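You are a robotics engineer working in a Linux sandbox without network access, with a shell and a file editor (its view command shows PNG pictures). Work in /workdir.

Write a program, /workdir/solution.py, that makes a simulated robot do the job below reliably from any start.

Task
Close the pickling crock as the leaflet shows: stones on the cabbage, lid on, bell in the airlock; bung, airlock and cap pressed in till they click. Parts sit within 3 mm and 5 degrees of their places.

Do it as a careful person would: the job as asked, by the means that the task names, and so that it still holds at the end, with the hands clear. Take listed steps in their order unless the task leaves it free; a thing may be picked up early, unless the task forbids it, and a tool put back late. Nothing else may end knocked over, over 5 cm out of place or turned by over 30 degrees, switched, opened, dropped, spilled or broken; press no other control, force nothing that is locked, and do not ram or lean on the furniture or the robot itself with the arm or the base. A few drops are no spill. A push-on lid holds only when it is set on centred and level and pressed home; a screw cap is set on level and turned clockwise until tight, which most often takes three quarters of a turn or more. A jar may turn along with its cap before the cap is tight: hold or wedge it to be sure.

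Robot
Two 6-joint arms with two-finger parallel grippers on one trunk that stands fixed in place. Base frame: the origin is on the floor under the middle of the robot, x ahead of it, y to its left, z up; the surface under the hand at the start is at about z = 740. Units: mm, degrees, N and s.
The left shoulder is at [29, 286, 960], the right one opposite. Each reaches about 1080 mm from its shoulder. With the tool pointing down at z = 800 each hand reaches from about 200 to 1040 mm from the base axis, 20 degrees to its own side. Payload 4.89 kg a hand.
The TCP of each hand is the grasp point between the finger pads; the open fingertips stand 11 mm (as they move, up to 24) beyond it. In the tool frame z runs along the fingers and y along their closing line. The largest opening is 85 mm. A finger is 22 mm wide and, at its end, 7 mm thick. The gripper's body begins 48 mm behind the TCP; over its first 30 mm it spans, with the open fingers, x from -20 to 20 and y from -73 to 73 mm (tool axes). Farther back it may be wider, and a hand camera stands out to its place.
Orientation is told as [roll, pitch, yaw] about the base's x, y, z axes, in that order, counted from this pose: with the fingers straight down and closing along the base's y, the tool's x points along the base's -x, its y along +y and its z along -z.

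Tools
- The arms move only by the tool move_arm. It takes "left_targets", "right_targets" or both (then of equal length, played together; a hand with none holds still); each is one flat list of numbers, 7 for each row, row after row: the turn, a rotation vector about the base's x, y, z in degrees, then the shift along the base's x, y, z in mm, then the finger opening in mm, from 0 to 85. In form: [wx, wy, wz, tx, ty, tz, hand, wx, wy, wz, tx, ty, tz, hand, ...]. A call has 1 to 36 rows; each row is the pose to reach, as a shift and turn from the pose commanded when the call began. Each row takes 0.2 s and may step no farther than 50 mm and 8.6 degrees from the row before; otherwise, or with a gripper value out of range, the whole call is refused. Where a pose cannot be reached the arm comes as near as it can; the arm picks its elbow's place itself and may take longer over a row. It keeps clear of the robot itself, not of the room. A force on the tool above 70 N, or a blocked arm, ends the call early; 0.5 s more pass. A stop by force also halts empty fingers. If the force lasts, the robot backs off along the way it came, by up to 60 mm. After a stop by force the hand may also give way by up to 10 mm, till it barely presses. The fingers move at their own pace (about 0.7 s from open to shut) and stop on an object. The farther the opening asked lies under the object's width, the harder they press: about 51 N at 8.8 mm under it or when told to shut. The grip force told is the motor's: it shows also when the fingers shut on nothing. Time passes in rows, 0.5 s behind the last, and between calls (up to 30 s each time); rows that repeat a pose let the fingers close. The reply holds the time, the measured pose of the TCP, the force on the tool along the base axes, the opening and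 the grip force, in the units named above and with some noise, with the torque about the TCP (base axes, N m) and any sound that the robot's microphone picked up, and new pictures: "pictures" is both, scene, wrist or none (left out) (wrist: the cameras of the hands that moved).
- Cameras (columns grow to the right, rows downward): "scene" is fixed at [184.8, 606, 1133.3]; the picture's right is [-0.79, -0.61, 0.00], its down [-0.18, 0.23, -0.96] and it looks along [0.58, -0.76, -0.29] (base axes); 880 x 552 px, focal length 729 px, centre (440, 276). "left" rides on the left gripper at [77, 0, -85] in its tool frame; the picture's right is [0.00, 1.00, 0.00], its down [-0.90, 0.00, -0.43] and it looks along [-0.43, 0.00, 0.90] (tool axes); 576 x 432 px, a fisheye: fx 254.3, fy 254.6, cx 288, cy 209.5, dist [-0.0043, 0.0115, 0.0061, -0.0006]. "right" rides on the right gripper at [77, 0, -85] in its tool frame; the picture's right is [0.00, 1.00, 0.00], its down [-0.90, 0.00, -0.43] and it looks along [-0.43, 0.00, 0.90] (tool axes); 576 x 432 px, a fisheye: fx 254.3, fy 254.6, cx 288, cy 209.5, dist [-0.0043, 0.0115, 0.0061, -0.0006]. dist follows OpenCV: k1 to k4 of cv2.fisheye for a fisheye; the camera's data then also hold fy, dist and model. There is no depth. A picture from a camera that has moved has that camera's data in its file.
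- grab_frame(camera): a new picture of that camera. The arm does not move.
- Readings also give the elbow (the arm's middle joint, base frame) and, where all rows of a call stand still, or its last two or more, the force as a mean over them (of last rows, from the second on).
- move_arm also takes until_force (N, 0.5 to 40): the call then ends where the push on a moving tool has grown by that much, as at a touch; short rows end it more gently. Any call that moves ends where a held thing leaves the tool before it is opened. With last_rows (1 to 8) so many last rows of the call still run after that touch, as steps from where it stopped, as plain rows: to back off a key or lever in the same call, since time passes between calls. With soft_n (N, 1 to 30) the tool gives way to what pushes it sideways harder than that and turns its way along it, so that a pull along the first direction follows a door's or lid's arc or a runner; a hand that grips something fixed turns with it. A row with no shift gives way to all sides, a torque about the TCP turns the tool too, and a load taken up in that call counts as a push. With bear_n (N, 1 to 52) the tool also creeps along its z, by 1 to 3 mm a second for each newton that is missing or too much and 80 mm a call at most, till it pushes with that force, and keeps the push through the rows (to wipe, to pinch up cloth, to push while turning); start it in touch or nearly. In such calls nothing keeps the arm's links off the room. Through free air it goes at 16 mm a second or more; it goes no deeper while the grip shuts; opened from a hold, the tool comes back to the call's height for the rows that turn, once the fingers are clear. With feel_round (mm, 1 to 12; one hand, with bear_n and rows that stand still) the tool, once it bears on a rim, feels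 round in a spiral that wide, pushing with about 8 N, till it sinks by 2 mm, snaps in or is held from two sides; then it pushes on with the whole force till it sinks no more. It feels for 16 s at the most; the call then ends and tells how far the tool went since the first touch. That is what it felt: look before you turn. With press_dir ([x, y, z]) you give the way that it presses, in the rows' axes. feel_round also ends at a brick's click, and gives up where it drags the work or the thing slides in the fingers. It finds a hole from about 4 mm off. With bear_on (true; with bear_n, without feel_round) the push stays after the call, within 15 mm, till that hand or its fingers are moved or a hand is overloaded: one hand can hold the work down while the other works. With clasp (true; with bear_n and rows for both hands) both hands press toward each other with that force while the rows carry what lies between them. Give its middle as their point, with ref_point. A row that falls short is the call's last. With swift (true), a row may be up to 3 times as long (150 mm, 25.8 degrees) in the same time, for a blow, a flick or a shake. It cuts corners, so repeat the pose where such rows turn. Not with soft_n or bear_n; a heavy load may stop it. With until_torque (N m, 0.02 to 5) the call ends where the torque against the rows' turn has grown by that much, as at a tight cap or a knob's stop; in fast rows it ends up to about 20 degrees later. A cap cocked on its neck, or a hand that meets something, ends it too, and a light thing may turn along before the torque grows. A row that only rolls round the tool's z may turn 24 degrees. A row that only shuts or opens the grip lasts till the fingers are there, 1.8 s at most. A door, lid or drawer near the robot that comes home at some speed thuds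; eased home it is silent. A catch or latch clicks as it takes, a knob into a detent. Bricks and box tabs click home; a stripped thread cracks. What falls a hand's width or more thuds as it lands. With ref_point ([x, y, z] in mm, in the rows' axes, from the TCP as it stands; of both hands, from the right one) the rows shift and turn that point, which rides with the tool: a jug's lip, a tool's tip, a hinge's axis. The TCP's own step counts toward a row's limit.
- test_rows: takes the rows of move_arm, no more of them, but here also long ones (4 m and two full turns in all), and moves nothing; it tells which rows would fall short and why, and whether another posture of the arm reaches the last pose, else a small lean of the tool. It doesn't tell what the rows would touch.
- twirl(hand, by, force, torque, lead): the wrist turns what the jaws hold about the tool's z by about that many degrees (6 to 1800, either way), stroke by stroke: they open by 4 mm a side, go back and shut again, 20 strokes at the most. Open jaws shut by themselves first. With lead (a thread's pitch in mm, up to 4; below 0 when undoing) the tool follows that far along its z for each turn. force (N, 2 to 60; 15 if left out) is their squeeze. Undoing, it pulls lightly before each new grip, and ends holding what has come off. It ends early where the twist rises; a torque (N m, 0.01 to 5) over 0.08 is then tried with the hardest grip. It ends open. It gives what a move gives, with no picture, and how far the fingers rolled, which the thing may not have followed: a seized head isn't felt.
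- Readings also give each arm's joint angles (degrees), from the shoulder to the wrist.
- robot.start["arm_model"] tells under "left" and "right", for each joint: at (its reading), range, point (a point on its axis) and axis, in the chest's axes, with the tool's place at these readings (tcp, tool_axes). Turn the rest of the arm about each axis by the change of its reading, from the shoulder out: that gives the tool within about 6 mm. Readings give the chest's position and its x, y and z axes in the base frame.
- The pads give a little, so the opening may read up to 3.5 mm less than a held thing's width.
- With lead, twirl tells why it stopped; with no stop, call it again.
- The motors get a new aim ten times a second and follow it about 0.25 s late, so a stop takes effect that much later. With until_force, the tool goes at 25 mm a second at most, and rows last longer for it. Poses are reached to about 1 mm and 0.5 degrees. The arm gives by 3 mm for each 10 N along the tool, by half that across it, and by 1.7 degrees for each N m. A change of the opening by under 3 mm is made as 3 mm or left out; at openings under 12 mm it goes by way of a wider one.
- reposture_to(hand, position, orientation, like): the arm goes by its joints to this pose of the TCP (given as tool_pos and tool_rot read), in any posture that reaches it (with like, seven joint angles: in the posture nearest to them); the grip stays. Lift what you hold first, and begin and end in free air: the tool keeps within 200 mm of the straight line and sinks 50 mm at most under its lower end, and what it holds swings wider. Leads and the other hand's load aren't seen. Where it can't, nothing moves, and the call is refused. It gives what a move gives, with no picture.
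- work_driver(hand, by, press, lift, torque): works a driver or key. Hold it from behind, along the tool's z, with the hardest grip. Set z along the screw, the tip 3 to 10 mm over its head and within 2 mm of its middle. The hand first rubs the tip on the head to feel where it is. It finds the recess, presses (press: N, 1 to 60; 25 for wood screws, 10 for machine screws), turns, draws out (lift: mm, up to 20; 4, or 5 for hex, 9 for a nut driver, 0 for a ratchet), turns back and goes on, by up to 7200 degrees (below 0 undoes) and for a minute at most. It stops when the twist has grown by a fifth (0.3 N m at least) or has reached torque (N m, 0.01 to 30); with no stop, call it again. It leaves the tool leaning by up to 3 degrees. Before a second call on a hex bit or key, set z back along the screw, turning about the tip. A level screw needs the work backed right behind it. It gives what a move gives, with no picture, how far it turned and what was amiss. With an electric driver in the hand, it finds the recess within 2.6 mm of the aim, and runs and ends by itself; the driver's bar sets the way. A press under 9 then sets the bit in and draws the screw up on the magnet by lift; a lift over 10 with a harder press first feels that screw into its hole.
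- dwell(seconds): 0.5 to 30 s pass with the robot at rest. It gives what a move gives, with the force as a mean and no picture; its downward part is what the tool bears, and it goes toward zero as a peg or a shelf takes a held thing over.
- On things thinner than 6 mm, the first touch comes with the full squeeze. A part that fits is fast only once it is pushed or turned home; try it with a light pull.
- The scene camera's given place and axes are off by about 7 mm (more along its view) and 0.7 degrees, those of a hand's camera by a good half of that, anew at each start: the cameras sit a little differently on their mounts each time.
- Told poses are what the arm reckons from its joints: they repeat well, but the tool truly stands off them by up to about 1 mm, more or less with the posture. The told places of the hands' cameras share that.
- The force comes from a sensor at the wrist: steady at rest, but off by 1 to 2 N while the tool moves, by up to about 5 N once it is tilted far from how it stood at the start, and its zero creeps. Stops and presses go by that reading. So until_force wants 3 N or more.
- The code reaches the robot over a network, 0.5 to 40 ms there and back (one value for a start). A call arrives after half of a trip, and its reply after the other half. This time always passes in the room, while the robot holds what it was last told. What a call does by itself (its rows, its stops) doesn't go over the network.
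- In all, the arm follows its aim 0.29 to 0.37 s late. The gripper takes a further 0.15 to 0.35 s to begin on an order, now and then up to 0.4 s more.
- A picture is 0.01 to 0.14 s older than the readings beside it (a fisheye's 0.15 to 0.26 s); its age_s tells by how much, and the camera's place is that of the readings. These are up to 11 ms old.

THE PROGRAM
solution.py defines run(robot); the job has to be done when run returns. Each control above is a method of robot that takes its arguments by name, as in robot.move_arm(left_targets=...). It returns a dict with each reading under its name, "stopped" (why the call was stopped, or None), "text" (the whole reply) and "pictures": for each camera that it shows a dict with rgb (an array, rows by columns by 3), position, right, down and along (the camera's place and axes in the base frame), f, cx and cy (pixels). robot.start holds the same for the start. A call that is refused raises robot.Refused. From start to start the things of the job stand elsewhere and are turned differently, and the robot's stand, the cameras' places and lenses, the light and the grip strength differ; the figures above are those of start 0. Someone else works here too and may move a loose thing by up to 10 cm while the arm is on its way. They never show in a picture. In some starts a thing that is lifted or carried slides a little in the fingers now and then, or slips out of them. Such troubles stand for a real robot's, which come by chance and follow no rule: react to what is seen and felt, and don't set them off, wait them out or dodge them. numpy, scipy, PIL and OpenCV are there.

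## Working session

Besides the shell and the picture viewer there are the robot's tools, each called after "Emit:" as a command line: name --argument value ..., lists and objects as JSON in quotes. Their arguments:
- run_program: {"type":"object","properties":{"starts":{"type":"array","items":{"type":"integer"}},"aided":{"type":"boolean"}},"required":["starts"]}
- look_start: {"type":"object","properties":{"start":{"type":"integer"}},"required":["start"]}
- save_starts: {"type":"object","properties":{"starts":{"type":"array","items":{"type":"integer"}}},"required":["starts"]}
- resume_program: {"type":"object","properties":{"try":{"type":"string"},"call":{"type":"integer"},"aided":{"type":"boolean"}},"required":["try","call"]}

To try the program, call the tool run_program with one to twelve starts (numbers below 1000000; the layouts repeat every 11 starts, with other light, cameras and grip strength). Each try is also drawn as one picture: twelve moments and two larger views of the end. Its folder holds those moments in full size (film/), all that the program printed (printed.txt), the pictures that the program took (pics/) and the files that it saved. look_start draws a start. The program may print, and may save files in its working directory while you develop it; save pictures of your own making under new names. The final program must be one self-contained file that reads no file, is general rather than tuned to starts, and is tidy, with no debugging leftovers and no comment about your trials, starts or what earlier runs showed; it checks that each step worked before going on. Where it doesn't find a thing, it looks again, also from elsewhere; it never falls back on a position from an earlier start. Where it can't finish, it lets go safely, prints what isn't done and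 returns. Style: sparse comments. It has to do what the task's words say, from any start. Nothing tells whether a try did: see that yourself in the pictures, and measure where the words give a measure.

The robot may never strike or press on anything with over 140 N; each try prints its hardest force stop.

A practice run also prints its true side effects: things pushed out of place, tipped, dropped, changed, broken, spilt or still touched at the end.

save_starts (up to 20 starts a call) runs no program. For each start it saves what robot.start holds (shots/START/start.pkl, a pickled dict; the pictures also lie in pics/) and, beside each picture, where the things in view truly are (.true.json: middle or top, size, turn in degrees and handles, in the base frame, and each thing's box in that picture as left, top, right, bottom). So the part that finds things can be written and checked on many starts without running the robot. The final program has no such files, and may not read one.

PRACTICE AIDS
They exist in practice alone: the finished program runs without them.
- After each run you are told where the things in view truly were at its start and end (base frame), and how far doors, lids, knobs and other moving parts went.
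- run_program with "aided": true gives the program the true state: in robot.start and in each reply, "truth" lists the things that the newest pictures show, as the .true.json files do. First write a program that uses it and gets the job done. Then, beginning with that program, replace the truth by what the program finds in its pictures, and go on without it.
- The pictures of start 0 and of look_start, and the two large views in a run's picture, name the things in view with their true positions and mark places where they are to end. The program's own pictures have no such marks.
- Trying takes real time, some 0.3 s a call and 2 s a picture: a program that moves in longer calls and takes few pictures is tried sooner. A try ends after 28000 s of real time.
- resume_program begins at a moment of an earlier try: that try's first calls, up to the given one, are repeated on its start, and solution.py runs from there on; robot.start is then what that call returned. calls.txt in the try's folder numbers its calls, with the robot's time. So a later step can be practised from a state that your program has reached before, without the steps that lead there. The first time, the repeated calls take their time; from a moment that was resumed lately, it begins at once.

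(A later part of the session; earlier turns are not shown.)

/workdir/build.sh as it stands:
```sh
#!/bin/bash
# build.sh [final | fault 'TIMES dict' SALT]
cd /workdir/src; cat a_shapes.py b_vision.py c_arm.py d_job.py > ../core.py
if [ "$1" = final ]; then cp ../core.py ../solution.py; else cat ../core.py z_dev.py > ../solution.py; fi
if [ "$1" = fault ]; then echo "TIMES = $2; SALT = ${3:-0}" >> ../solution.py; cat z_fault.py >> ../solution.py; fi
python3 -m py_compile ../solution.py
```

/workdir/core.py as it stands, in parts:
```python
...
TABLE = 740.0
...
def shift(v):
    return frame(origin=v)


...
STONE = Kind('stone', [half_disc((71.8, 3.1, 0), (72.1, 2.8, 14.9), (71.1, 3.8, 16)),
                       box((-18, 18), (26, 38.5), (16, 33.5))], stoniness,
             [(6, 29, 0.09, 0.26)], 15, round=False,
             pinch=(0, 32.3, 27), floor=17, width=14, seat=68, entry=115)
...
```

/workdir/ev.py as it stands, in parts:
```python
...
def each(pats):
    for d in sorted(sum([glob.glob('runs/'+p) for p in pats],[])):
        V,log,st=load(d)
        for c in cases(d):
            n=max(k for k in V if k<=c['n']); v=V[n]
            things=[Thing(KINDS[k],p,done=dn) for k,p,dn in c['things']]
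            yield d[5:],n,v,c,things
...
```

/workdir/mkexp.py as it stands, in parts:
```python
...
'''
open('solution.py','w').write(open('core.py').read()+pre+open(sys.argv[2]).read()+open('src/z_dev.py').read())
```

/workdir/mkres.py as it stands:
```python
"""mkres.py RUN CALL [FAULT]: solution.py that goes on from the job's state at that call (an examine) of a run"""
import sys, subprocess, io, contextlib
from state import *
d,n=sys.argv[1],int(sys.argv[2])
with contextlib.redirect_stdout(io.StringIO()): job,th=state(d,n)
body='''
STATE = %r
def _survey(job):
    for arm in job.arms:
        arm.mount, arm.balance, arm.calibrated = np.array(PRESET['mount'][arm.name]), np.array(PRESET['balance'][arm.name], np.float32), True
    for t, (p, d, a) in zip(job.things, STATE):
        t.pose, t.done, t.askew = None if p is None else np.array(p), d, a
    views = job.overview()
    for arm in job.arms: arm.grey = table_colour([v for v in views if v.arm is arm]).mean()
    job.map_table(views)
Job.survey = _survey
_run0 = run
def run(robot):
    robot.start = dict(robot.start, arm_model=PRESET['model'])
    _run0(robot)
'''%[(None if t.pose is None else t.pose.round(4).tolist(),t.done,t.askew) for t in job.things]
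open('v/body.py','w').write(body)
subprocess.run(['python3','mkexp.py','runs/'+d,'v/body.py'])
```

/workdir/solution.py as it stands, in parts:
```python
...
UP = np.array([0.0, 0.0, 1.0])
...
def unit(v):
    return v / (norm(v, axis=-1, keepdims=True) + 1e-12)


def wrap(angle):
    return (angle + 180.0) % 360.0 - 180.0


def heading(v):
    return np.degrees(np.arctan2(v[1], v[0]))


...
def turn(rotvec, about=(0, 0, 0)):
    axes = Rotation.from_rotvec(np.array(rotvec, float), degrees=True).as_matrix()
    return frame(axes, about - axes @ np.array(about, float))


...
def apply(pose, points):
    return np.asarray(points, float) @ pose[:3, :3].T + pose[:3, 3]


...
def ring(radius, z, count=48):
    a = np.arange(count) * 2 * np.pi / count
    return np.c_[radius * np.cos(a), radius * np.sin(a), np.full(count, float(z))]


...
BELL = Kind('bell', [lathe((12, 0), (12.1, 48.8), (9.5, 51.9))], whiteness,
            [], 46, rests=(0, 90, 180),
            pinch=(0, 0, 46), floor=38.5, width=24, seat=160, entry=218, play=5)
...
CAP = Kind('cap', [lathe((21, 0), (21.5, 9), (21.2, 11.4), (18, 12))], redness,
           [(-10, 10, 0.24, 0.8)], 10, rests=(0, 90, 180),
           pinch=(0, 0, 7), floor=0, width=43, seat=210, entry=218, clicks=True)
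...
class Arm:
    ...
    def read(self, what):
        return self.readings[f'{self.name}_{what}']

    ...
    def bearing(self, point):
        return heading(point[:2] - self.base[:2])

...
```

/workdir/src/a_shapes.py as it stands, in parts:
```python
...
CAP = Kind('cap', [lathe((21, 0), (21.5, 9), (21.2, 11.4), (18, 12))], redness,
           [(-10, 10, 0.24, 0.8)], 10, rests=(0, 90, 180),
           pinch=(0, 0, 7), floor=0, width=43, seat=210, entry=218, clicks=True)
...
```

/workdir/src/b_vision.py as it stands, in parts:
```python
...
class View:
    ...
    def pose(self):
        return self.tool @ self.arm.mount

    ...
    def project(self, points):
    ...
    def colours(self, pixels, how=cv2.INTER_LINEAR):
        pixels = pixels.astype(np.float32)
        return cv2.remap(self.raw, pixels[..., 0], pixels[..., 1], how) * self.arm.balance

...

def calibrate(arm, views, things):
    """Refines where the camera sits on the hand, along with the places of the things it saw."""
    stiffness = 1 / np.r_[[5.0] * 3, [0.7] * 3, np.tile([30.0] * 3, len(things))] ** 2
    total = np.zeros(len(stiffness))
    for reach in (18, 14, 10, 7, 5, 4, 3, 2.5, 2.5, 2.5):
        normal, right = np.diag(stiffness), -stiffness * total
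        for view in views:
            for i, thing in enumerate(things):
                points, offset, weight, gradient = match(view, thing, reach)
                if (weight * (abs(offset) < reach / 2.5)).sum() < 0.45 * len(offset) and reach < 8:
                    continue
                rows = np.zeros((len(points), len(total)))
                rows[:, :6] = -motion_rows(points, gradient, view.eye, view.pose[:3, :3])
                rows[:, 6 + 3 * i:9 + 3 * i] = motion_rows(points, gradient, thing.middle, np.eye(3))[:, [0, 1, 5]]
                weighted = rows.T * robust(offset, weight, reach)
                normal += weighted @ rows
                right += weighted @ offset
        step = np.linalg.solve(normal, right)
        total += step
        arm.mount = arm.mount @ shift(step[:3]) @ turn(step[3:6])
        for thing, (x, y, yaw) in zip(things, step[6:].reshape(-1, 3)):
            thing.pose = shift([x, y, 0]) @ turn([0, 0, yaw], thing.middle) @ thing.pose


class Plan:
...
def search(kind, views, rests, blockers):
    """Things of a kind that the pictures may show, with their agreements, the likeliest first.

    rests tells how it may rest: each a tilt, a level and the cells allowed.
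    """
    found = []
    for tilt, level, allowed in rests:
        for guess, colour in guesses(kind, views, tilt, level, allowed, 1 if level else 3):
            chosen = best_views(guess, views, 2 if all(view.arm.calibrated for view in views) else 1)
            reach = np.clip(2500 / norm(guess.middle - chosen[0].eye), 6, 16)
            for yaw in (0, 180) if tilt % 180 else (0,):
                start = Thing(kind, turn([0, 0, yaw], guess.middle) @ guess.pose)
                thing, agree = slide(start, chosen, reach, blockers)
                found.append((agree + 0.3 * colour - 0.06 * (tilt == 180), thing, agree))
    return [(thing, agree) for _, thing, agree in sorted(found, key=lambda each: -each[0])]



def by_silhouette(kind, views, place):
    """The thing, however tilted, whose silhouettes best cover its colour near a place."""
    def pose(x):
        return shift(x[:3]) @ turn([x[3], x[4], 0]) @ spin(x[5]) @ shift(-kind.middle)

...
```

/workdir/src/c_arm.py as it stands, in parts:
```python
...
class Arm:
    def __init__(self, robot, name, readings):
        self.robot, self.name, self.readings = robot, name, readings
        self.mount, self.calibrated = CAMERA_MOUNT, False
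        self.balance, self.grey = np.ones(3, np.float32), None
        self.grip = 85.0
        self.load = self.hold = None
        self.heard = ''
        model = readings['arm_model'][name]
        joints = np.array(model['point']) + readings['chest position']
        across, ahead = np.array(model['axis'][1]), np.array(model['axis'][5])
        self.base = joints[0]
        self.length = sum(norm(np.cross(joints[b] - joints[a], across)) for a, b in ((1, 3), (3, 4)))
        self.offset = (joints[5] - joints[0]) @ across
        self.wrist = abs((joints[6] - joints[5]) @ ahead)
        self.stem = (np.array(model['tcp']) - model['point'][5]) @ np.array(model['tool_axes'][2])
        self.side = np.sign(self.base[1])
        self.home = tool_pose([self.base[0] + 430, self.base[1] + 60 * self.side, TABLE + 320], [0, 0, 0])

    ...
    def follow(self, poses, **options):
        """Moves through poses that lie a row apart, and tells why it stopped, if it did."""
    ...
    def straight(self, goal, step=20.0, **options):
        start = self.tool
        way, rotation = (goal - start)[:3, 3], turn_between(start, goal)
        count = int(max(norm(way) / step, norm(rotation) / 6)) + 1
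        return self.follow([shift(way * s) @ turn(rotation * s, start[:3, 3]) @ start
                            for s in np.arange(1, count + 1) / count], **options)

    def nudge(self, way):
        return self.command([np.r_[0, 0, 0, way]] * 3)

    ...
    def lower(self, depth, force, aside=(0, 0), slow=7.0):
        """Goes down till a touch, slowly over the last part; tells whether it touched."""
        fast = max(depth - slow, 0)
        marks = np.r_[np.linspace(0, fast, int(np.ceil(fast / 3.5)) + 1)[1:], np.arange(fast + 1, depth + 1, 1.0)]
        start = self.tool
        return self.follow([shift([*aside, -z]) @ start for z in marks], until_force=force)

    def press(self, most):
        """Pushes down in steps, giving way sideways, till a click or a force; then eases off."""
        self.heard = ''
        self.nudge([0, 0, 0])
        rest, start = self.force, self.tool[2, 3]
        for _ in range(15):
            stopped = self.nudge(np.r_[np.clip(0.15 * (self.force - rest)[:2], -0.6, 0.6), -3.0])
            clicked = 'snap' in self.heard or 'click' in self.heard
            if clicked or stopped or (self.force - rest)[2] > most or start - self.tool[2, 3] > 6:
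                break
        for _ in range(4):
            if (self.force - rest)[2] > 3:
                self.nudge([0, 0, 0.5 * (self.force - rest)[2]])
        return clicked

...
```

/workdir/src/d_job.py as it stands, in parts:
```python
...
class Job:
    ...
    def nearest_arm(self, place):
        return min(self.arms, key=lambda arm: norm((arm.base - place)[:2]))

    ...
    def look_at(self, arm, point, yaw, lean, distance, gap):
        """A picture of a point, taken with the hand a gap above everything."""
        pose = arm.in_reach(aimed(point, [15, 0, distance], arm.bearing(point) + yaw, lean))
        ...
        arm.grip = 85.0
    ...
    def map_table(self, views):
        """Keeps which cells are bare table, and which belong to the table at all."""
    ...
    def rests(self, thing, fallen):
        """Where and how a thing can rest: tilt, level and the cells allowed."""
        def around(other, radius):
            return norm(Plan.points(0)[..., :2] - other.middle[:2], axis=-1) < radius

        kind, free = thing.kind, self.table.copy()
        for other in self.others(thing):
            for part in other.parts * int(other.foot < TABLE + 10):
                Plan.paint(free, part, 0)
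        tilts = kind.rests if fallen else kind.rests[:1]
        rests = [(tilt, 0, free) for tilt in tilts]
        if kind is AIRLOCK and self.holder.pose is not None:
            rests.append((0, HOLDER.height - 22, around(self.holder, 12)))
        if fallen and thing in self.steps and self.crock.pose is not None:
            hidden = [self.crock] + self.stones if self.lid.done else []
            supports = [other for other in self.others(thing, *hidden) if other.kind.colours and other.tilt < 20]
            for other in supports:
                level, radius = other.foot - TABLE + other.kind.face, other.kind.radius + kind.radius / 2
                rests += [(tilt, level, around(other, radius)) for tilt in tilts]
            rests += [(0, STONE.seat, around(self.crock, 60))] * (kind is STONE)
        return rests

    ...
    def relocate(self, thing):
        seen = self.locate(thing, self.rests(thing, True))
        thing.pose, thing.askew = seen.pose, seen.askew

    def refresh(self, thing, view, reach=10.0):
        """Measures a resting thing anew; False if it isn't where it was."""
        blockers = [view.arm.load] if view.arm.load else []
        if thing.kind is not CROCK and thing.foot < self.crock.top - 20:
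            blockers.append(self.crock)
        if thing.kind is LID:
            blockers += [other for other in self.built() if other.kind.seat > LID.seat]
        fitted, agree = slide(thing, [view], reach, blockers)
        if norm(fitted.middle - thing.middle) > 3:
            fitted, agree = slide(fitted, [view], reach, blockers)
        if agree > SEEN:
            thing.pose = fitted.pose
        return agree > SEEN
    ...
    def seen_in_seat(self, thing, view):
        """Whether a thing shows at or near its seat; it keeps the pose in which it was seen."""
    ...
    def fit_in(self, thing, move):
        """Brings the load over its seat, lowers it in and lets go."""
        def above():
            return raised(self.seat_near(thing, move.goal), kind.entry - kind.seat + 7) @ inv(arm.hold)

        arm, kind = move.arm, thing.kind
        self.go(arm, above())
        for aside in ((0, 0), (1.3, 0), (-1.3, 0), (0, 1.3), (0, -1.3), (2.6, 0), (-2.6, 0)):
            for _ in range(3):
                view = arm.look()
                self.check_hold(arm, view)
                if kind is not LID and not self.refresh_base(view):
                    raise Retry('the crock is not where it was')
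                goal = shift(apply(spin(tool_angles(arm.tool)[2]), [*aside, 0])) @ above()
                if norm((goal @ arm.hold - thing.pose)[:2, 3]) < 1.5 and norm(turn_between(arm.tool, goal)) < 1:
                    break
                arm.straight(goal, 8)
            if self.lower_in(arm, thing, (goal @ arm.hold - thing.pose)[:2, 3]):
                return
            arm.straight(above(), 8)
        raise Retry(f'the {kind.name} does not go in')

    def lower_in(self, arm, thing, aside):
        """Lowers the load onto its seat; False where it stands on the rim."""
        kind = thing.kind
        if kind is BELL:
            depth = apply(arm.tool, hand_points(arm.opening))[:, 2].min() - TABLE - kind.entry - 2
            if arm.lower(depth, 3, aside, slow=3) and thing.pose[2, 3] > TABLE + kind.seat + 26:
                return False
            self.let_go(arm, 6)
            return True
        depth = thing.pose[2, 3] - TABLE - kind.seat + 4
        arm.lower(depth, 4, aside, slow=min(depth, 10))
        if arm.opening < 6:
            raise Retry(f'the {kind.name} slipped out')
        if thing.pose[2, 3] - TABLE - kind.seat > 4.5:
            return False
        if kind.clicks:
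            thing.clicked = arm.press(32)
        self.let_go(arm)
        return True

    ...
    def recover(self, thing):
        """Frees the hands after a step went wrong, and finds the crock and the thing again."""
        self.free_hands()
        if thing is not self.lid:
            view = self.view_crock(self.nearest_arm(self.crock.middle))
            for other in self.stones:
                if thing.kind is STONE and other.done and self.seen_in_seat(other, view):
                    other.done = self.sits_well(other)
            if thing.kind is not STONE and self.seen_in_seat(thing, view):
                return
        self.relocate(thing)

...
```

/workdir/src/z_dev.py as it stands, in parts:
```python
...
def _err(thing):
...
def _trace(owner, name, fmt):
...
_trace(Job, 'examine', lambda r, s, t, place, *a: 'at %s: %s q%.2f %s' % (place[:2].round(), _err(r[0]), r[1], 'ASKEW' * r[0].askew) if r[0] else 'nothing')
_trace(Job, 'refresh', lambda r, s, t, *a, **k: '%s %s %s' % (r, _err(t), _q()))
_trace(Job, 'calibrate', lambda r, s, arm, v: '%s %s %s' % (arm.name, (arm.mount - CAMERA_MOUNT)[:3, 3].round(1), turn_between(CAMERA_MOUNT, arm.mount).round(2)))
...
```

```bash
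cd /workdir; python3 - <<'E'
p='src/b_vision.py'; s=open(p).read()
s=s.replace('''def calibrate(arm, views, things):''','''def wrong_way_round(thing, view):
    """Whether a cup's hollow end, a bright rim round a dark inside, is not the one that its pose has it be."""
    kind, top = thing.kind, thing.pose[:3, 2] @ (view.eye - thing.middle) > 0
    rings = [apply(thing.pose, ring(kind.radius - inset, kind.height * top)) for inset in np.arange(0.8, 7, 0.5)]
    light = np.log(view.colours(view.project(np.array(rings))).max(-1) + 15)
    return top == (np.percentile(light[:5].max(0) - light[5:].min(0), 30) > 0.15)


def calibrate(arm, views, things):''')
s=s.replace('''key=lambda each: -each[0])]



def''','''key=lambda each: -each[0])]


def''')
open(p,'w').write(s)
p='src/d_job.py'; s=open(p).read()
s=s.replace('''        thing.pose, thing.askew = seen.pose, seen.askew

''','''        thing.pose, thing.askew = seen.pose, seen.askew
        if thing.kind in (BELL, CAP):
            self.tell_ends(thing)

    def tell_ends(self, thing):
        """Looks closely at one end of a cup, whose outline is much the same either way round."""
        arm, axis = self.nearest_arm(thing.middle), thing.pose[:3, 2]
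        end = axis * np.sign(axis @ (UP + 0.3 * unit((arm.base - thing.middle) * [1, 1, 0])))
        yaw, lean = (0, 0) if end[2] > 0.8 else (wrap(heading(-end) - arm.bearing(thing.middle)), 30)
        view = self.look_at(arm, thing.middle + end * thing.kind.height / 2, yaw, lean, 65, 15)
        if self.refresh(thing, view) and wrong_way_round(thing, view):
            thing.pose = thing.pose @ turn([180, 0, 0], thing.kind.middle)

''',1)
open(p,'w').write(s)
p='src/z_dev.py'; s=open(p).read()
s=s.replace("_trace(Job, 'refresh',","_trace(Job, 'tell_ends', lambda r, s, t: _err(t))\n_trace(Job, 'refresh',")
open(p,'w').write(s)
p='mkres.py'; s=open(p).read()
s=s.replace("    job.map_table(views)\n","    job.map_table(views)\n    t = next(t for t in job.steps if not t.done)\n    if t.kind in (BELL, CAP): job.tell_ends(t)\n")
open(p,'w').write(s)
E
./build.sh; python3 mkres.py 024_start41 287; grep -c . solution.py
```

```text
1431
```

Emit:
resume_program --try "024_start41" --call 287 --aided true

```text
start 41: the program ran to its end; ended at 652 s after 81 calls; force stops 0; side effects: none; picture: runs/025_start41/film.png
truly, at the start (base frame, mm): pickling crock middle [856.0, -311.0, 797.0], turned 0.0 degrees; pickling stone middle [664.0, 122.0, 757.0], turned 116.0 degrees; pickling stone middle [868.0, -50.0, 757.0], turned 102.0 degrees; oak lid middle [551.0, -290.0, 759.0], turned 161.0 degrees; float bell middle [778.0, 66.0, 766.0], turned 56.0 degrees; bored bung middle [589.0, -133.0, 752.0], turned 26.0 degrees; airlock middle [646.0, 285.0, 758.0], turned 124.0 degrees; airlock cap middle [880.0, -466.0, 746.0], turned 116.0 degrees; airlock holder middle [790.0, 300.0, 754.0], turned -90.0 degrees
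truly, at the end (base frame, mm): pickling crock middle [856.0, -311.0, 797.0], turned 0.0 degrees; oak lid middle [854.0, -310.0, 866.0], turned 160.0 degrees; float bell middle [855.0, -310.0, 926.0], turned -47.0 degrees; bored bung middle [854.0, -310.0, 884.0], turned 126.0 degrees; airlock middle [854.0, -310.0, 916.0], turned 161.0 degrees; airlock cap middle [854.0, -310.0, 956.0], turned -78.0 degrees
Trying again: the cap did not stay where it was put.
The crock is closed.
```

```bash
cd /workdir; ./lg 025_start41 "tell_ends" 3 60
```

```text
16 533.9 r cap [848.8, -497.1, 746.0] t0.0 err [-0.2, -0.1, 0.0] T180 q[1.0]
16 533.9 tell_ends cap [848.8, -497.1, 746.0] t180.0 err [-0.2, -0.1, 0.0] T180
16 533.9 plan cap pick [0.0, 48.0, -90.0] right RELAY cost 6.2 open 65 place [527.0, -96.0, 771.0] [0.0, -42.0, 30.0] (8.6s)
18 546.9 r cap [848.8, -497.0, 746.0] t180.0 err [-0.2, 0.0, 0.0] T180 q[1.0]
20 548.7 r cap [848.9, -497.1, 746.0] t180.0 err [-0.1, -0.1, 0.0] T180 q[0.96]
21 550.5 pick w42.5 f48 F[-0.6 0.9 1.6]
23 556.9 ch cap [544.5, -85.9, 786.4] t92.9 err [0.5, 0.1, -1.6] T90 q[0.86, 1.0] w42.5
25 560.9 lower True F[1.2 1. 0.9] foot-seat -189.7
28 563.9 refresh False cap [543.8, -86.2, 761.5] t90.0 err [-24.2, -10.2, 15.5] T180 q[0.25]
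Trying again: the cap did not stay where it was put.
31 568.7 r lid [853.6, -310.4, 866.0] t0.0 err [-0.4, -0.4, 0.0] T0 q[0.96]
31 568.7 seen_in_seat False cap [543.8, -86.2, 761.5] t90.0 err [-24.2, -10.2, 15.5] T180 q[0.0]
37 578.0 examine at [544. -86.]: cap [567.0, -76.3, 746.0] t0.0 err [-1.0, -0.3, 0.0] T180 q0.99 (3.4s)
39 584.2 r cap [567.0, -76.5, 746.0] t0.0 err [-1.0, -0.5, 0.0] T180 q[0.99]
39 584.2 tell_ends cap [567.0, -76.5, 746.0] t180.0 err [-1.0, -0.5, 0.0] T180
39 584.2 plan cap pick [0.0, 55.0, 15.0] right RELAY cost 4.9 open 65 place [548.0, -75.0, 773.0] [0.0, -35.0, 30.0] (10.4s)
41 597.8 r cap [568.3, -75.8, 746.0] t180.0 err [0.3, 0.2, 0.0] T180 q[0.58]
43 599.6 r cap [568.0, -75.8, 746.0] t180.0 err [-0.0, 0.2, 0.0] T180 q[0.84]
45 602.4 pick w42.5 f48 F[-1.2 0.2 0.9]
47 606.8 ch cap [563.3, -67.0, 785.7] t90.0 err [-0.7, -0.0, -0.3] T90 q[0.88, 0.95] w42.5
49 610.6 lower True F[0.6 0.5 0.7] foot-seat -188.6
52 613.5 r cap [565.2, -61.6, 761.5] t90.0 err [2.2, 1.4, -0.5] T90 q[0.85]
52 613.5 plan cap pick [0.0, 55.0, 14.0] right final cost 1.0 open 65 place [848.0, -310.0, 977.0] [0.0, -35.0, 0.0]
54 617.7 r cap [562.8, -62.3, 761.5] t90.0 err [-0.2, 0.7, -0.5] T90 q[0.97]
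57 622.3 r cap [562.7, -62.6, 761.5] t90.0 err [-0.3, 0.4, -0.5] T90 q[0.9]
58 624.1 pick w42.2 f47 F[-1.2 0.1 -0.4]
60 628.7 ch cap [850.8, -309.8, 970.9] t4.1 err [-2.2, 0.2, 0.9] T3 q[0.5, 0.4] w42.2
60 628.7 r lid [853.2, -310.0, 866.0] t0.0 err [-0.8, -0.0, 0.0] T0 q[0.87]
62 629.8 ch cap [852.9, -310.1, 971.1] t0.1 err [-2.1, 0.9, 0.1] T1 q[0.89, 0.87] w42.2
62 629.8 r lid [853.4, -310.2, 866.0] t0.0 err [-0.6, -0.2, 0.0] T0 q[0.88]
63 631.2 lower True F[1.5 1.3 0.2] foot-seat 8.7
65 632.2 ch cap [853.8, -310.1, 970.9] t0.1 err [-2.2, -0.1, 0.9] T1 q[0.89, 0.86] w42.2
65 632.2 r lid [853.7, -310.4, 866.0] t0.0 err [-0.3, -0.4, 0.0] T0 q[0.89]
66 633.6 lower True F[0.9 0.3 1.6] foot-seat 9.1
68 634.6 ch cap [854.0, -310.1, 970.5] t0.1 err [-2.0, -0.1, 0.5] T1 q[0.85, 0.87] w42.2
68 634.6 r lid [853.9, -310.3, 866.0] t0.0 err [-0.1, -0.3, 0.0] T0 q[0.89]
69 637.3 lower True F[0.7 0.7 1.7] foot-seat 2.3
74 643.2 !! ['heard: snap']
75 644.4 press True F[0.9 1.1 4. ] z977.6
79 648.4 r lid [853.5, -310.3, 866.0] t0.0 err [-0.5, -0.3, 0.0] T0 q[0.86]
79 648.4 seen_in_seat True cap [854.0, -310.2, 956.0] t0.0 err [0.0, -0.2, 0.0] T0 q[1.0]
79 648.4 inspect True off [0.6 0.1 0. ]
The crock is closed.
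```

```bash
cd /workdir; sed -i 's/\[(-10, 10, 0.24, 0.8)\], 10, rests=(0, 90, 180)/[(-10, 10, 0.24, 0.8)], 10, rests=(0, 87, 180)/' src/a_shapes.py; ./build.sh; python3 mkres.py 024_start38 287; grep -c . solution.py
```

```text
1431
```

Emit:
resume_program --try "024_start38" --call 287 --aided true

```text
start 38: the program ran to its end; ended at 699 s after 116 calls; force stops 0; side effects: none; picture: runs/026_start38/film.png
truly, at the start (base frame, mm): pickling crock middle [795.0, -172.0, 797.0], turned -90.0 degrees; pickling stone middle [696.0, 120.0, 757.0], turned 96.0 degrees; pickling stone middle [832.0, 42.0, 757.0], turned 125.0 degrees; oak lid middle [789.0, -406.0, 759.0], turned 60.0 degrees; float bell middle [626.0, -128.0, 766.0], turned 48.0 degrees; bored bung middle [602.0, -502.0, 752.0], turned -58.0 degrees; airlock middle [541.0, -135.0, 758.0], turned 34.0 degrees; airlock cap middle [893.0, -591.0, 746.0], turned 63.0 degrees; airlock holder middle [790.0, 200.0, 754.0], turned -90.0 degrees
truly, at the end (base frame, mm): pickling crock middle [795.0, -172.0, 797.0], turned -90.0 degrees; oak lid middle [795.0, -172.0, 866.0], turned 75.0 degrees; float bell middle [795.0, -172.0, 926.0], turned 157.0 degrees; bored bung middle [795.0, -172.0, 884.0], turned -121.0 degrees; airlock middle [795.0, -172.0, 916.0], turned 107.0 degrees; airlock cap middle [795.0, -172.0, 956.0], turned 92.0 degrees
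Trying again: the cap does not go in.
The crock is closed.
```

```bash
cd /workdir; ./lg 026_start38 "tell_ends" 3 30; echo; ./lg 024_start39 "bung is not between" 14 4; echo; ./lg 024_start40 "bung (is|does) not" 14 4; echo;  ./lg 024_start36 "bell does not show" 12 4
```

```text
16 557.5 r bell [527.8, -84.3, 752.1] t90.0 err [2.8, 1.7, 0.1] T90 q[0.91]
16 557.5 tell_ends bell [527.8, -84.3, 752.1] t90.0 err [2.8, 1.7, 0.1] T90
16 557.5 plan bell pick [-0.0, -30.0, 24.0] right RELAY cost 4.7 open 46 place [548.0, -78.0, 802.0] [0.0, 60.0, 30.0]
18 560.5 r bell [525.0, -85.4, 752.1] t90.0 err [0.0, 0.6, 0.1] T90 q[0.95]
20 563.0 r bell [528.6, -83.5, 752.1] t90.0 err [3.6, 2.5, 0.1] T90 q[0.73]
22 566.2 pick w24.0 f48 F[-2.1 -2. -0.5]
24 570.5 ch bell [532.2, -86.8, 793.2] t0.2 err [-0.8, 0.2, -2.8] T1 q[0.66, 0.8] w24.0
26 574.9 lower True F[2.4 2.7 1.6] foot-seat -162.0
29 577.8 r bell [534.8, -86.0, 766.0] t0.0 err [-0.2, -0.0, -0.0] T0 q[0.98]
29 577.8 plan bell pick [-0.0, 0.0, 15.0] right final cost 0.0 open 46 place [794.0, -171.0, 983.0] [0.0, 0.0, 15.0]
31 581.5 r bell [535.0, -85.9, 766.0] t0.0 err [0.0, 0.1, -0.0] T0 q[0.99]
33 583.6 r bell [534.8, -85.9, 766.0] t0.0 err [-0.2, 0.1, -0.0] T0 q[0.93]
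34 585.5 pick w23.6 f48 F[-0.5 -0.7 1.1]
36 589.4 ch bell [793.9, -170.8, 990.9] t0.2 err [-0.1, 0.2, -0.1] T0 q[0.76, 0.8] w23.6
36 589.4 r lid [794.2, -172.0, 866.0] t0.0 err [-0.8, -0.0, 0.0] T0 q[0.98]
37 593.5 lower False F[-0.3 -0.6 0.5] foot-seat 19.5
41 598.3 r lid [794.6, -172.1, 866.0] t0.0 err [-0.4, -0.1, 0.0] T0 q[1.0]
41 598.3 seen_in_seat True bell [794.9, -171.8, 926.0] t0.0 err [-0.1, 0.2, -0.0] T0 q[1.0]
41 598.3 inspect True off [0.2 0.3 0. ]
41 598.3 plan cap pick [0.0, 0.0, -15.0] right final cost 0.0 open 65 place [795.0, -172.0, 974.0] [0.0, 0.0, 15.0]
43 602.2 r cap [892.1, -590.2, 746.0] t0.0 err [-0.9, 0.8, 0.0] T0 q[0.99]
45 604.1 r cap [892.3, -590.2, 746.0] t0.0 err [-0.7, 0.8, 0.0] T0 q[0.99]
46 606.0 pick w42.0 f47 F[-0.7 -0.5 0.1]
48 610.9 ch cap [794.5, -171.2, 970.4] t0.2 err [-0.5, 0.8, -0.6] T0 q[0.93, 0.93] w42.0
48 610.9 r lid [794.6, -172.2, 866.0] t0.0 err [-0.4, -0.2, 0.0] T0 q[0.99]
49 612.8 lower True F[-0.2 -0.1 0.2] foot-seat 6.6
51 614.1 ch cap [794.4, -172.6, 971.2] t0.3 err [-0.6, 0.4, 0.2] T0 q[0.93, 0.91] w42.0
51 614.1 r lid [794.7, -172.3, 866.0] t0.0 err [-0.3, -0.3, 0.0] T0 q[0.98]
53 615.2 ch cap [796.3, -172.1, 970.5] t0.0 err [0.3, 0.9, -0.5] T0 q[0.91, 0.93] w42.0
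53 615.2 r lid [794.8, -171.8, 866.0] t0.0 err [-0.2, 0.2, 0.0] T0 q[0.99]
54 617.1 lower True F[-0.5 -0.4 0.8] foot-seat 7.1
56 618.2 ch cap [795.8, -171.4, 970.5] t0.0 err [-0.2, 0.6, -0.5] T0 q[0.91, 0.93] w42.0

146 298.8 lower True F[ 0.8 0.6 -1.9] foot-seat -0.0
150 303.2 seen_in_seat True lid [827.7, -86.0, 866.0] t0.0 err [-0.3, -0.0, 0.0] T0 q[0.99]
150 303.2 inspect True off [ 0.5 -0.2 0. ]
150 303.2 plan bung pick [0.0, -8.0, 30.0] right final cost 5.8 open 56 place [830.0, -85.0, 912.0] [0.0, -8.0, 15.0]
152 305.8 r bung [695.1, -115.6, 752.5] t0.0 err [0.1, -0.6, 0.5] T0 q[0.96]
154 307.7 r bung [695.2, -115.5, 752.5] t0.0 err [0.2, -0.5, 0.5] T0 q[0.98]
155 309.6 pick w22.4 f54 F[-0.2 -0.2 3.5]
157 314.8 INJECTED bung row 9 [828. -86. 904.]
Trying again: the right arm let the held thing go.
161 320.0 r lid [827.4, -86.2, 866.0] t0.0 err [-0.6, -0.2, 0.0] T0 q[0.79]
161 320.0 seen_in_seat True bung [830.7, -85.2, 883.5] t0.0 err [1.7, 0.8, -7.5] T26 q[0.59]
161 320.0 plan bung pick [-0.0, 0.0, 15.0] right final cost 0.0 open 56 place [827.0, -86.0, 910.0] [0.0, 0.0, 15.0]
163 321.7 r bung [831.9, -85.2, 883.5] t0.0 err [2.9, 0.8, -7.5] T26 q[0.55]
165 323.7 refresh False bung [831.9, -85.2, 883.5] t0.0 err [2.9, 0.8, -7.5] T26 q[0.44]
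Trying again: the bung is not between the fingers.
168 326.7 r lid [827.9, -86.3, 866.0] t0.0 err [-0.1, -0.3, 0.0] T0 q[0.81]
168 326.7 seen_in_seat True bung [831.1, -85.5, 883.5] t0.0 err [2.1, 0.5, -7.5] T26 q[0.58]
168 326.7 plan bung pick [0.0, 0.0, -15.0] right final cost 0.1 open 56 place [828.0, -86.0, 910.0] [0.0, 0.0, 15.0]
170 329.0 r bung [832.5, -86.1, 883.5] t0.0 err [3.5, -0.1, -7.5] T26 q[0.59]

Trying again: the right arm let the held thing go.
187 346.5 r lid [839.7, -96.7, 866.0] t0.0 err [-0.3, 0.3, 0.0] T0 q[0.97]
187 346.5 seen_in_seat False bung [694.8, -39.1, 854.6] t0.4 err [-31.2, -15.1, 101.6] T180 q[0.21]
193 355.3 examine at [695. -39.]: bung [726.2, -24.6, 752.5] t180.0 err [0.2, -0.6, -0.5] T180 q0.88 (5.3s)
193 355.3 plan bung pick [0.0, 55.0, 120.0] right RELAY cost 8.7 open 56 place [513.0, -112.0, 770.0] [-0.0, -35.0, 30.0] (7.5s)
195 371.6 r bung [726.6, -25.4, 752.5] t180.0 err [0.6, -1.4, -0.5] T180 q[0.97]
197 374.1 r bung [726.2, -24.9, 752.5] t180.0 err [0.2, -0.9, -0.5] T180 q[0.9]
198 376.8 pick w21.2 f56 F[1.3 0.2 3.5]
200 382.8 ch bung [532.5, -101.7, 779.1] t116.7 err [9.5, 5.3, -1.9] T90 q[0.07, 0.06] w21.2
202 385.5 lower True F[-0.2 -2.3 2.4] foot-seat -102.5
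205 389.3 r bung [518.0, -115.7, 756.9] t90.0 err [0.0, 1.3, 2.9] T66 q[0.75]
205 389.3 plan bung pick [-0.0, 55.0, 33.0] right final cost 1.9 open 56 place [833.0, -99.0, 913.0] [-0.0, -35.0, 15.0]
207 394.5 r bung [518.3, -115.5, 756.9] t90.0 err [0.3, 1.5, 2.9] T66 q[0.58]
209 397.4 refresh False bung [518.3, -115.5, 756.9] t90.0 err [0.3, 1.5, 2.9] T66 q[0.45]
Trying again: the bung is not between the fingers.
212 402.1 r lid [839.9, -97.0, 866.0] t0.0 err [-0.1, 0.0, 0.0] T0 q[1.0]
212 402.1 seen_in_seat False bung [518.3, -115.5, 756.9] t90.0 err [0.3, 1.5, 2.9] T66 q[0.24]
218 411.2 examine at [ 518. -116.]: bung [517.7, -116.6, 753.4] t66.4 err [-0.3, 0.4, -0.6] T66 q1.00 ASKEW (7.4s)
218 411.2 plan bung pick [0.0, 16.0, 35.0] right final cost 2.1 open 56 place [829.0, -100.0, 911.0] [-0.0, -50.0, 17.0]

237 443.0 pick w23.6 f51 F[-0.8 0.3 1.5]
238 445.6 !! ['heard: thud']
239 447.7 INJECTED bell row 6 [ 808. -175. 973.]
Trying again: the right arm let the held thing go.
242 451.5 r lid [878.1, -140.3, 866.0] t0.0 err [-0.9, -0.3, 0.0] T0 q[0.96]
242 451.5 seen_in_seat False bell [807.9, -175.2, 972.7] t0.1 err [34.9, 71.8, 220.7] T90 q[0.3]
248 461.1 examine at [ 808. -175.]: bell [771.2, -246.6, 752.1] t90.0 err [-1.8, 0.4, 0.1] T90 q0.99 (4.3s)
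254 476.5 examine at [ 771. -247.]: bell [771.9, -246.8, 752.1] t90.0 err [-1.1, 0.2, 0.1] T90 q1.00 (4.1s)
254 476.5 plan bell pick [-0.0, 30.0, -82.0] right RELAY cost 6.4 open 46 place [460.0, 26.0, 802.0] [-0.0, -60.0, 30.0]
257 488.8 r bell [772.6, -246.8, 752.1] t90.0 err [-0.4, 0.2, 0.1] T90 q[1.0]
259 491.3 r bell [772.9, -246.7, 752.1] t90.0 err [-0.1, 0.3, 0.1] T90 q[1.0]
261 494.3 pick w23.6 f50 F[-0.4 -0.1 0.6]
Trying again: the bell does not show between the fingers.
265 505.0 lower True F[-0.8 0.9 2. ] foot-seat -159.1
269 511.8 r lid [878.4, -139.6, 866.0] t0.0 err [-0.6, 0.4, 0.0] T0 q[0.95]
269 511.8 seen_in_seat False bell [473.9, 33.7, 766.9] t0.3 err [-1.1, -0.3, 0.9] T0 q[0.23]
276 526.1 examine at [474. 34.]: bell [474.3, 33.3, 766.0] t0.0 err [-0.7, -0.7, -0.0] T0 q1.00 (4.3s)
```

```bash
cd /workdir; ./lg 026_start38 "^ *48 " 0 70 | grep -v "r lid"; grep -c "lower True.*foot-seat" runs/013*/log.txt; for r in runs/013* runs/018* runs/024*; do echo $r $(awk '/plan cap/{f=1} f&&/ lower /{printf "%s ", $NF}' $r/log.txt); done
```

```text
48 610.9 ch cap [794.5, -171.2, 970.4] t0.2 err [-0.5, 0.8, -0.6] T0 q[0.93, 0.93] w42.0
49 612.8 lower True F[-0.2 -0.1 0.2] foot-seat 6.6
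51 614.1 ch cap [794.4, -172.6, 971.2] t0.3 err [-0.6, 0.4, 0.2] T0 q[0.93, 0.91] w42.0
53 615.2 ch cap [796.3, -172.1, 970.5] t0.0 err [0.3, 0.9, -0.5] T0 q[0.91, 0.93] w42.0
54 617.1 lower True F[-0.5 -0.4 0.8] foot-seat 7.1
56 618.2 ch cap [795.8, -171.4, 970.5] t0.0 err [-0.2, 0.6, -0.5] T0 q[0.91, 0.93] w42.0
58 619.3 ch cap [793.6, -172.5, 971.7] t0.0 err [-0.4, 0.5, -0.3] T0 q[0.91, 0.92] w42.0
59 621.0 lower True F[ 0.3 -0.2 0.7] foot-seat 6.8
61 622.3 ch cap [794.4, -171.8, 971.2] t0.0 err [-0.6, 0.2, -0.8] T0 q[0.93, 0.94] w42.0
62 624.2 lower True F[ 0.3 -0.6 0.8] foot-seat 6.8
64 625.4 ch cap [794.2, -170.9, 971.4] t0.0 err [0.2, 1.1, -0.6] T0 q[0.94, 0.96] w42.0
66 626.6 ch cap [795.5, -173.8, 970.5] t0.0 err [-0.5, 0.2, -0.5] T0 q[0.93, 0.95] w42.0
67 628.5 lower True F[ 0. -0.2 0.7] foot-seat 6.7
69 629.8 ch cap [794.8, -172.4, 970.8] t0.3 err [-0.2, 0.6, -0.2] T0 q[0.91, 0.94] w42.0
71 630.9 ch cap [796.8, -171.4, 971.2] t0.2 err [-0.2, 0.6, 0.2] T0 q[0.93, 0.93] w42.0
72 632.4 lower True F[-0.5 -0.2 1.4] foot-seat 8.1
74 633.5 ch cap [795.8, -172.0, 970.7] t0.2 err [-0.2, 1.0, -0.3] T0 q[0.93, 0.94] w42.0
76 634.7 ch cap [791.9, -173.0, 971.2] t0.3 err [-0.1, -0.0, 0.2] T0 q[0.91, 0.94] w42.0
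77 636.4 lower True F[ 0. -0.4 1. ] foot-seat 7.8
Trying again: the cap does not go in.
80 643.5 lower True F[-0.2 -0.6 1.4] foot-seat -210.1
84 649.8 seen_in_seat False cap [553.2, -75.7, 745.9] t0.4 err [0.2, 0.3, -0.1] T0 q[0.0]
90 658.9 examine at [553. -76.]: cap [553.1, -76.4, 746.0] t0.0 err [0.1, -0.4, 0.0] T0 q1.00 (3.3s)
92 665.0 r cap [552.7, -76.4, 746.0] t0.0 err [-0.3, -0.4, 0.0] T0 q[0.95]
92 665.0 tell_ends cap [552.7, -76.4, 746.0] t0.0 err [-0.3, -0.4, 0.0] T0
92 665.0 plan cap pick [0.0, 0.0, 15.0] right final cost 0.0 open 65 place [794.0, -173.0, 974.0] [0.0, 0.0, 15.0]
94 667.4 r cap [552.7, -76.2, 746.0] t0.0 err [-0.3, -0.2, 0.0] T0 q[0.99]
96 669.3 r cap [553.2, -76.1, 746.0] t0.0 err [0.2, -0.1, 0.0] T0 q[0.99]
97 671.8 pick w42.0 f47 F[-0.5 0. 0.7]
99 675.5 ch cap [793.9, -172.2, 969.6] t1.1 err [-0.1, 0.8, 0.6] T0 q[0.73, 0.91] w42.3
101 676.7 ch cap [794.2, -171.9, 970.8] t0.3 err [-0.8, 0.1, -0.2] T1 q[0.94, 0.94] w42.3
102 679.6 lower True F[-0.3 -0.1 1.6] foot-seat 1.6
108 687.3 !! ['heard: snap']
110 689.8 press True F[-0.3 -0.1 2.9] z976.2
114 694.1 seen_in_seat True cap [794.4, -171.9, 956.0] t0.0 err [-0.6, 0.1, 0.0] T0 q[0.96]
114 694.1 inspect True off [-0.2 0.2 0. ]
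The crock is closed.
runs/013_start11/log.txt:3
runs/013_start12/log.txt:7
runs/013_start13/log.txt:10
runs/013_start14/log.txt:3
runs/013_start15/log.txt:7
runs/013_start16/log.txt:13
runs/013_start17/log.txt:7
runs/013_start18/log.txt:7
runs/013_start19/log.txt:10
runs/013_start20/log.txt:7
runs/013_start21/log.txt:7
runs/013_start22/log.txt:6
runs/013_start11
runs/013_start12 0.9
runs/013_start13 7.0 8.1 1.7
runs/013_start14
runs/013_start15 1.4
runs/013_start16 7.0 7.6 1.1
runs/013_start17 1.0
runs/013_start18 1.8
runs/013_start19 7.1 7.9 1.3
runs/013_start20 1.3
runs/013_start21 1.4
runs/013_start22 1.6
runs/018_start29
runs/018_start30 0.0
runs/018_start31 1.3
runs/018_start32
runs/018_start33 1.5
runs/018_start34
runs/024_start35 1.5
runs/024_start36 1.4
runs/024_start37
runs/024_start38 1.4
runs/024_start39
runs/024_start40 1.6
runs/024_start41 8.1 7.9 8.1 8.1 8.1 8.3 8.0 -210.4 7.1 7.2 7.2 7.3 7.5 7.3 7.6 -210.5 7.5 7.5 7.5 7.6 7.6 7.6 7.6 -210.4 8.3 8.0 8.3 8.1 8.3 8.0 8.4 -210.0 8.6 8.2 8.1 8.2 8.2 8.2 8.2 -209.9 8.1 8.0 8.1 8.0 7.9 8.1 8.3 -210.1 -188.9 8.0 8.3 8.2 8.2 8.2 8.1 8.1 -209.5 8.1 7.9 8.1 8.2 8.0 8.3 8.1 -209.7 7.4 7.5 7.4 7.8 7.5 7.7 7.8 -210.1 8.1 8.1 8.1 8.2 8.1 8.1 8.2 -210.5 -205.1 7.6 7.8 7.8 7.7 7.8 7.8 7.7 -210.2 8.3 8.2 8.3 8.6 8.3 8.3 8.2 -209.6
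runs/024_start42 1.5
```

```bash
cd /workdir; for r in runs/013* runs/018* runs/024_start3* runs/026*; do echo $r $(awk '/plan cap/{f=1} f&&/ plan cap/{printf "%s%s%s ", $6,$7,$8} f&&/ pick w/{printf "%s %s ", $4,$5} f&&/ lower /{printf "%s ", $NF}' $r/log.txt); done | awk 'NF>1'; for s in 13 16 19; do ./lg 013_start$s "plan cap" 0 18 | grep -v "r lid" | tail -n +5; done
```

```text
runs/013_start12 [-0.0,-8.0,-17.0] w42.8 f50 0.9
runs/013_start13 [-0.0,0.0,16.0] w42.9 f53 7.0 8.1 1.7
runs/013_start15 [-0.0,-8.0,-15.0] w42.9 f55 1.4
runs/013_start16 [0.0,0.0,-27.0] w42.8 f47 7.0 7.6 1.1
runs/013_start17 [0.0,-8.0,-25.0] w42.9 f45 1.0
runs/013_start18 [-0.0,-8.0,-26.0] w42.9 f48 1.8
runs/013_start19 [0.0,-16.0,72.0] w42.8 f46 7.1 7.9 1.3
runs/013_start20 [0.0,0.0,-38.0] w42.9 f51 1.3
runs/013_start21 [-0.0,0.0,-13.0] w42.8 f48 1.4
runs/013_start22 [0.0,0.0,-16.0] w42.0 f54 1.6
runs/018_start30 [0.0,-16.0,75.0] w42.7 f61 [0.0,-16.0,90.0] w42.7 f61 0.0
runs/018_start31 [0.0,0.0,-30.0] w42.8 f53 [0.0,0.0,-15.0] w42.8 f53 1.3
runs/018_start33 [-0.0,0.0,-15.0] w42.0 f50 [0.0,-0.0,0.0] w42.9 f50 1.5
runs/024_start35 [-0.0,-0.0,-0.0] w42.8 f56 [-0.0,-16.0,30.0] w42.8 f56 1.5
runs/024_start36 [0.0,-16.0,-15.0] w42.6 f50 [-0.0,-16.0,-15.0] w42.9 f51 1.4
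runs/024_start38 [-0.0,0.0,-15.0] w42.0 f47 [0.0,-0.0,-15.0] w42.8 f48 1.4
runs/026_start38 [0.0,0.0,-15.0] w42.0 f47 6.6 7.1 6.8 6.8 6.7 8.1 7.8 -210.1 [0.0,0.0,15.0] w42.0 f47 1.6
164 277.6 ch cap [817.0, -131.5, 970.7] t0.2 err [-1.0, -0.5, -0.3] T0 q[0.95, 0.93] w42.9
165 279.2 lower True F[-1.4 1.2 0.1] foot-seat 7.0
167 280.3 ch cap [817.3, -132.1, 971.3] t0.2 err [-0.7, -0.1, 0.3] T0 q[0.95, 0.91] w42.9
168 281.9 lower True F[0. 0.2 1.2] foot-seat 8.1
170 283.0 ch cap [817.0, -131.4, 971.1] t0.4 err [-1.0, -0.4, 0.1] T1 q[0.96, 0.95] w42.9
171 285.8 lower True F[0.5 0.5 1.7] foot-seat 1.7
177 293.6 !! ['heard: snap']
178 294.9 press True F[2.5 1. 3.2] z974.0
182 299.2 seen_in_seat True cap [816.5, -131.8, 956.0] t0.0 err [-0.5, 0.2, -0.0] T0 q[1.0]
182 299.2 inspect True off [-0.5 -0.1 -0. ]
The crock is closed.
154 242.3 ch cap [794.6, -172.2, 971.4] t0.3 err [-0.4, -0.2, -0.6] T0 q[0.96, 0.94] w42.8
155 243.9 lower True F[-0.1 0.6 -0.1] foot-seat 7.0
157 245.0 ch cap [794.4, -172.0, 971.3] t0.3 err [0.4, 0.0, -0.7] T1 q[0.95, 0.94] w42.8
159 246.1 ch cap [796.8, -172.3, 971.1] t0.4 err [-0.2, -0.3, -0.9] T0 q[0.95, 0.95] w42.8
160 247.6 lower True F[-0.2 0.1 0.6] foot-seat 7.6
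162 248.7 ch cap [794.9, -172.3, 971.1] t0.3 err [-0.1, -0.3, -0.9] T0 q[0.93, 0.94] w42.8
163 251.8 lower True F[-0.6 0. 0.1] foot-seat 1.1
168 258.2 !! ['heard: snap']
169 259.5 press True F[1.7 1.4 2.1] z974.3
173 264.0 seen_in_seat True cap [794.2, -172.2, 956.0] t0.0 err [0.2, -0.2, -0.0] T0 q[1.0]
162 281.8 ch cap [854.0, -310.1, 971.2] t0.3 err [-2.0, 0.9, 0.2] T0 q[0.94, 1.0] w42.8
163 283.4 lower True F[-0.8 0.1 0.1] foot-seat 7.1
165 284.4 ch cap [854.3, -310.6, 971.3] t0.2 err [-1.7, 0.4, 0.3] T0 q[0.96, 0.96] w42.8
167 285.6 ch cap [855.7, -310.3, 971.1] t0.3 err [-1.3, 0.7, 0.1] T0 q[0.96, 0.98] w42.8
168 287.1 lower True F[-0.4 -0.3 0.4] foot-seat 7.9
170 288.2 ch cap [854.6, -309.9, 970.9] t0.2 err [-1.4, 1.1, -0.1] T0 q[0.98, 1.0] w42.8
172 289.3 ch cap [852.6, -310.0, 971.0] t0.2 err [-1.4, 1.0, 0.0] T0 q[1.0, 1.0] w42.8
173 292.3 lower True F[-0.7 0.5 1.5] foot-seat 1.3
179 300.0 !! ['heard: snap']
181 302.6 press True F[-1.1 -0.4 3.5] z976.2
```

```bash
cd /workdir; python3 v10.py 026_start38:45,48,51,53,56,61,96,99,101:cap
```

```text
(no output)
```

View /workdir/v/a.png

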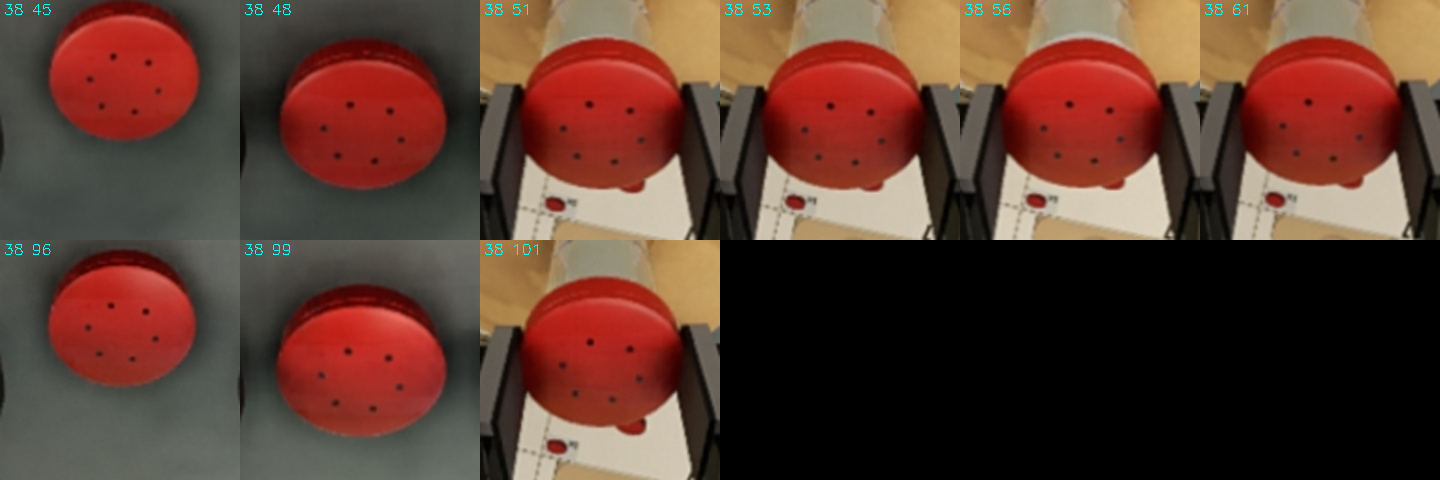

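```bash
cd /workdir; python3 - <<'E'
p='src/c_arm.py'; s=open(p).read()
s=s.replace('''        start = self.tool
        return self.follow([shift([*aside, -z])''','''        start, self.heard = self.tool, ''
        return self.follow([shift([*aside, -z])''')
s=s.replace('''        self.heard = ''
        self.nudge([0, 0, 0])
''','''        self.nudge([0, 0, 0])
''')
open(p,'w').write(s)
p='src/d_job.py'; s=open(p).read()
s=s.replace('''        depth = thing.pose[2, 3] - TABLE - kind.seat + 4
        arm.lower(depth, 4, aside, slow=min(depth, 10))
''','''        force = 10 if kind is CAP else 4
        depth = thing.pose[2, 3] - TABLE - kind.seat + 2 + force / 2
        arm.lower(depth, force, aside, slow=min(depth, 8 + force / 2))
''')
s=s.replace("for aside in ((0, 0), (1.3, 0), (-1.3, 0), (0, 1.3), (0, -1.3), (2.6, 0), (-2.6, 0)):","for aside in ((0, 0), (-1.3, 0), (1.3, 0), (0, 1.3), (0, -1.3), (-2.6, 0), (2.6, 0)):")
s=s.replace('''            rests += [(0, STONE.seat, around(self.crock, 60))] * (kind is STONE)
''','''            rests += [(0, kind.seat, around(self.crock, 60 if kind is STONE else 10))] * (kind is not BELL)
''')
s=s.replace('''            if thing.kind is not STONE and self.seen_in_seat(thing, view):''','''            if thing.kind is not STONE and not thing.balked and self.seen_in_seat(thing, view):''')
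open(p,'w').write(s)
E
./build.sh
```

```text
(no output)
```

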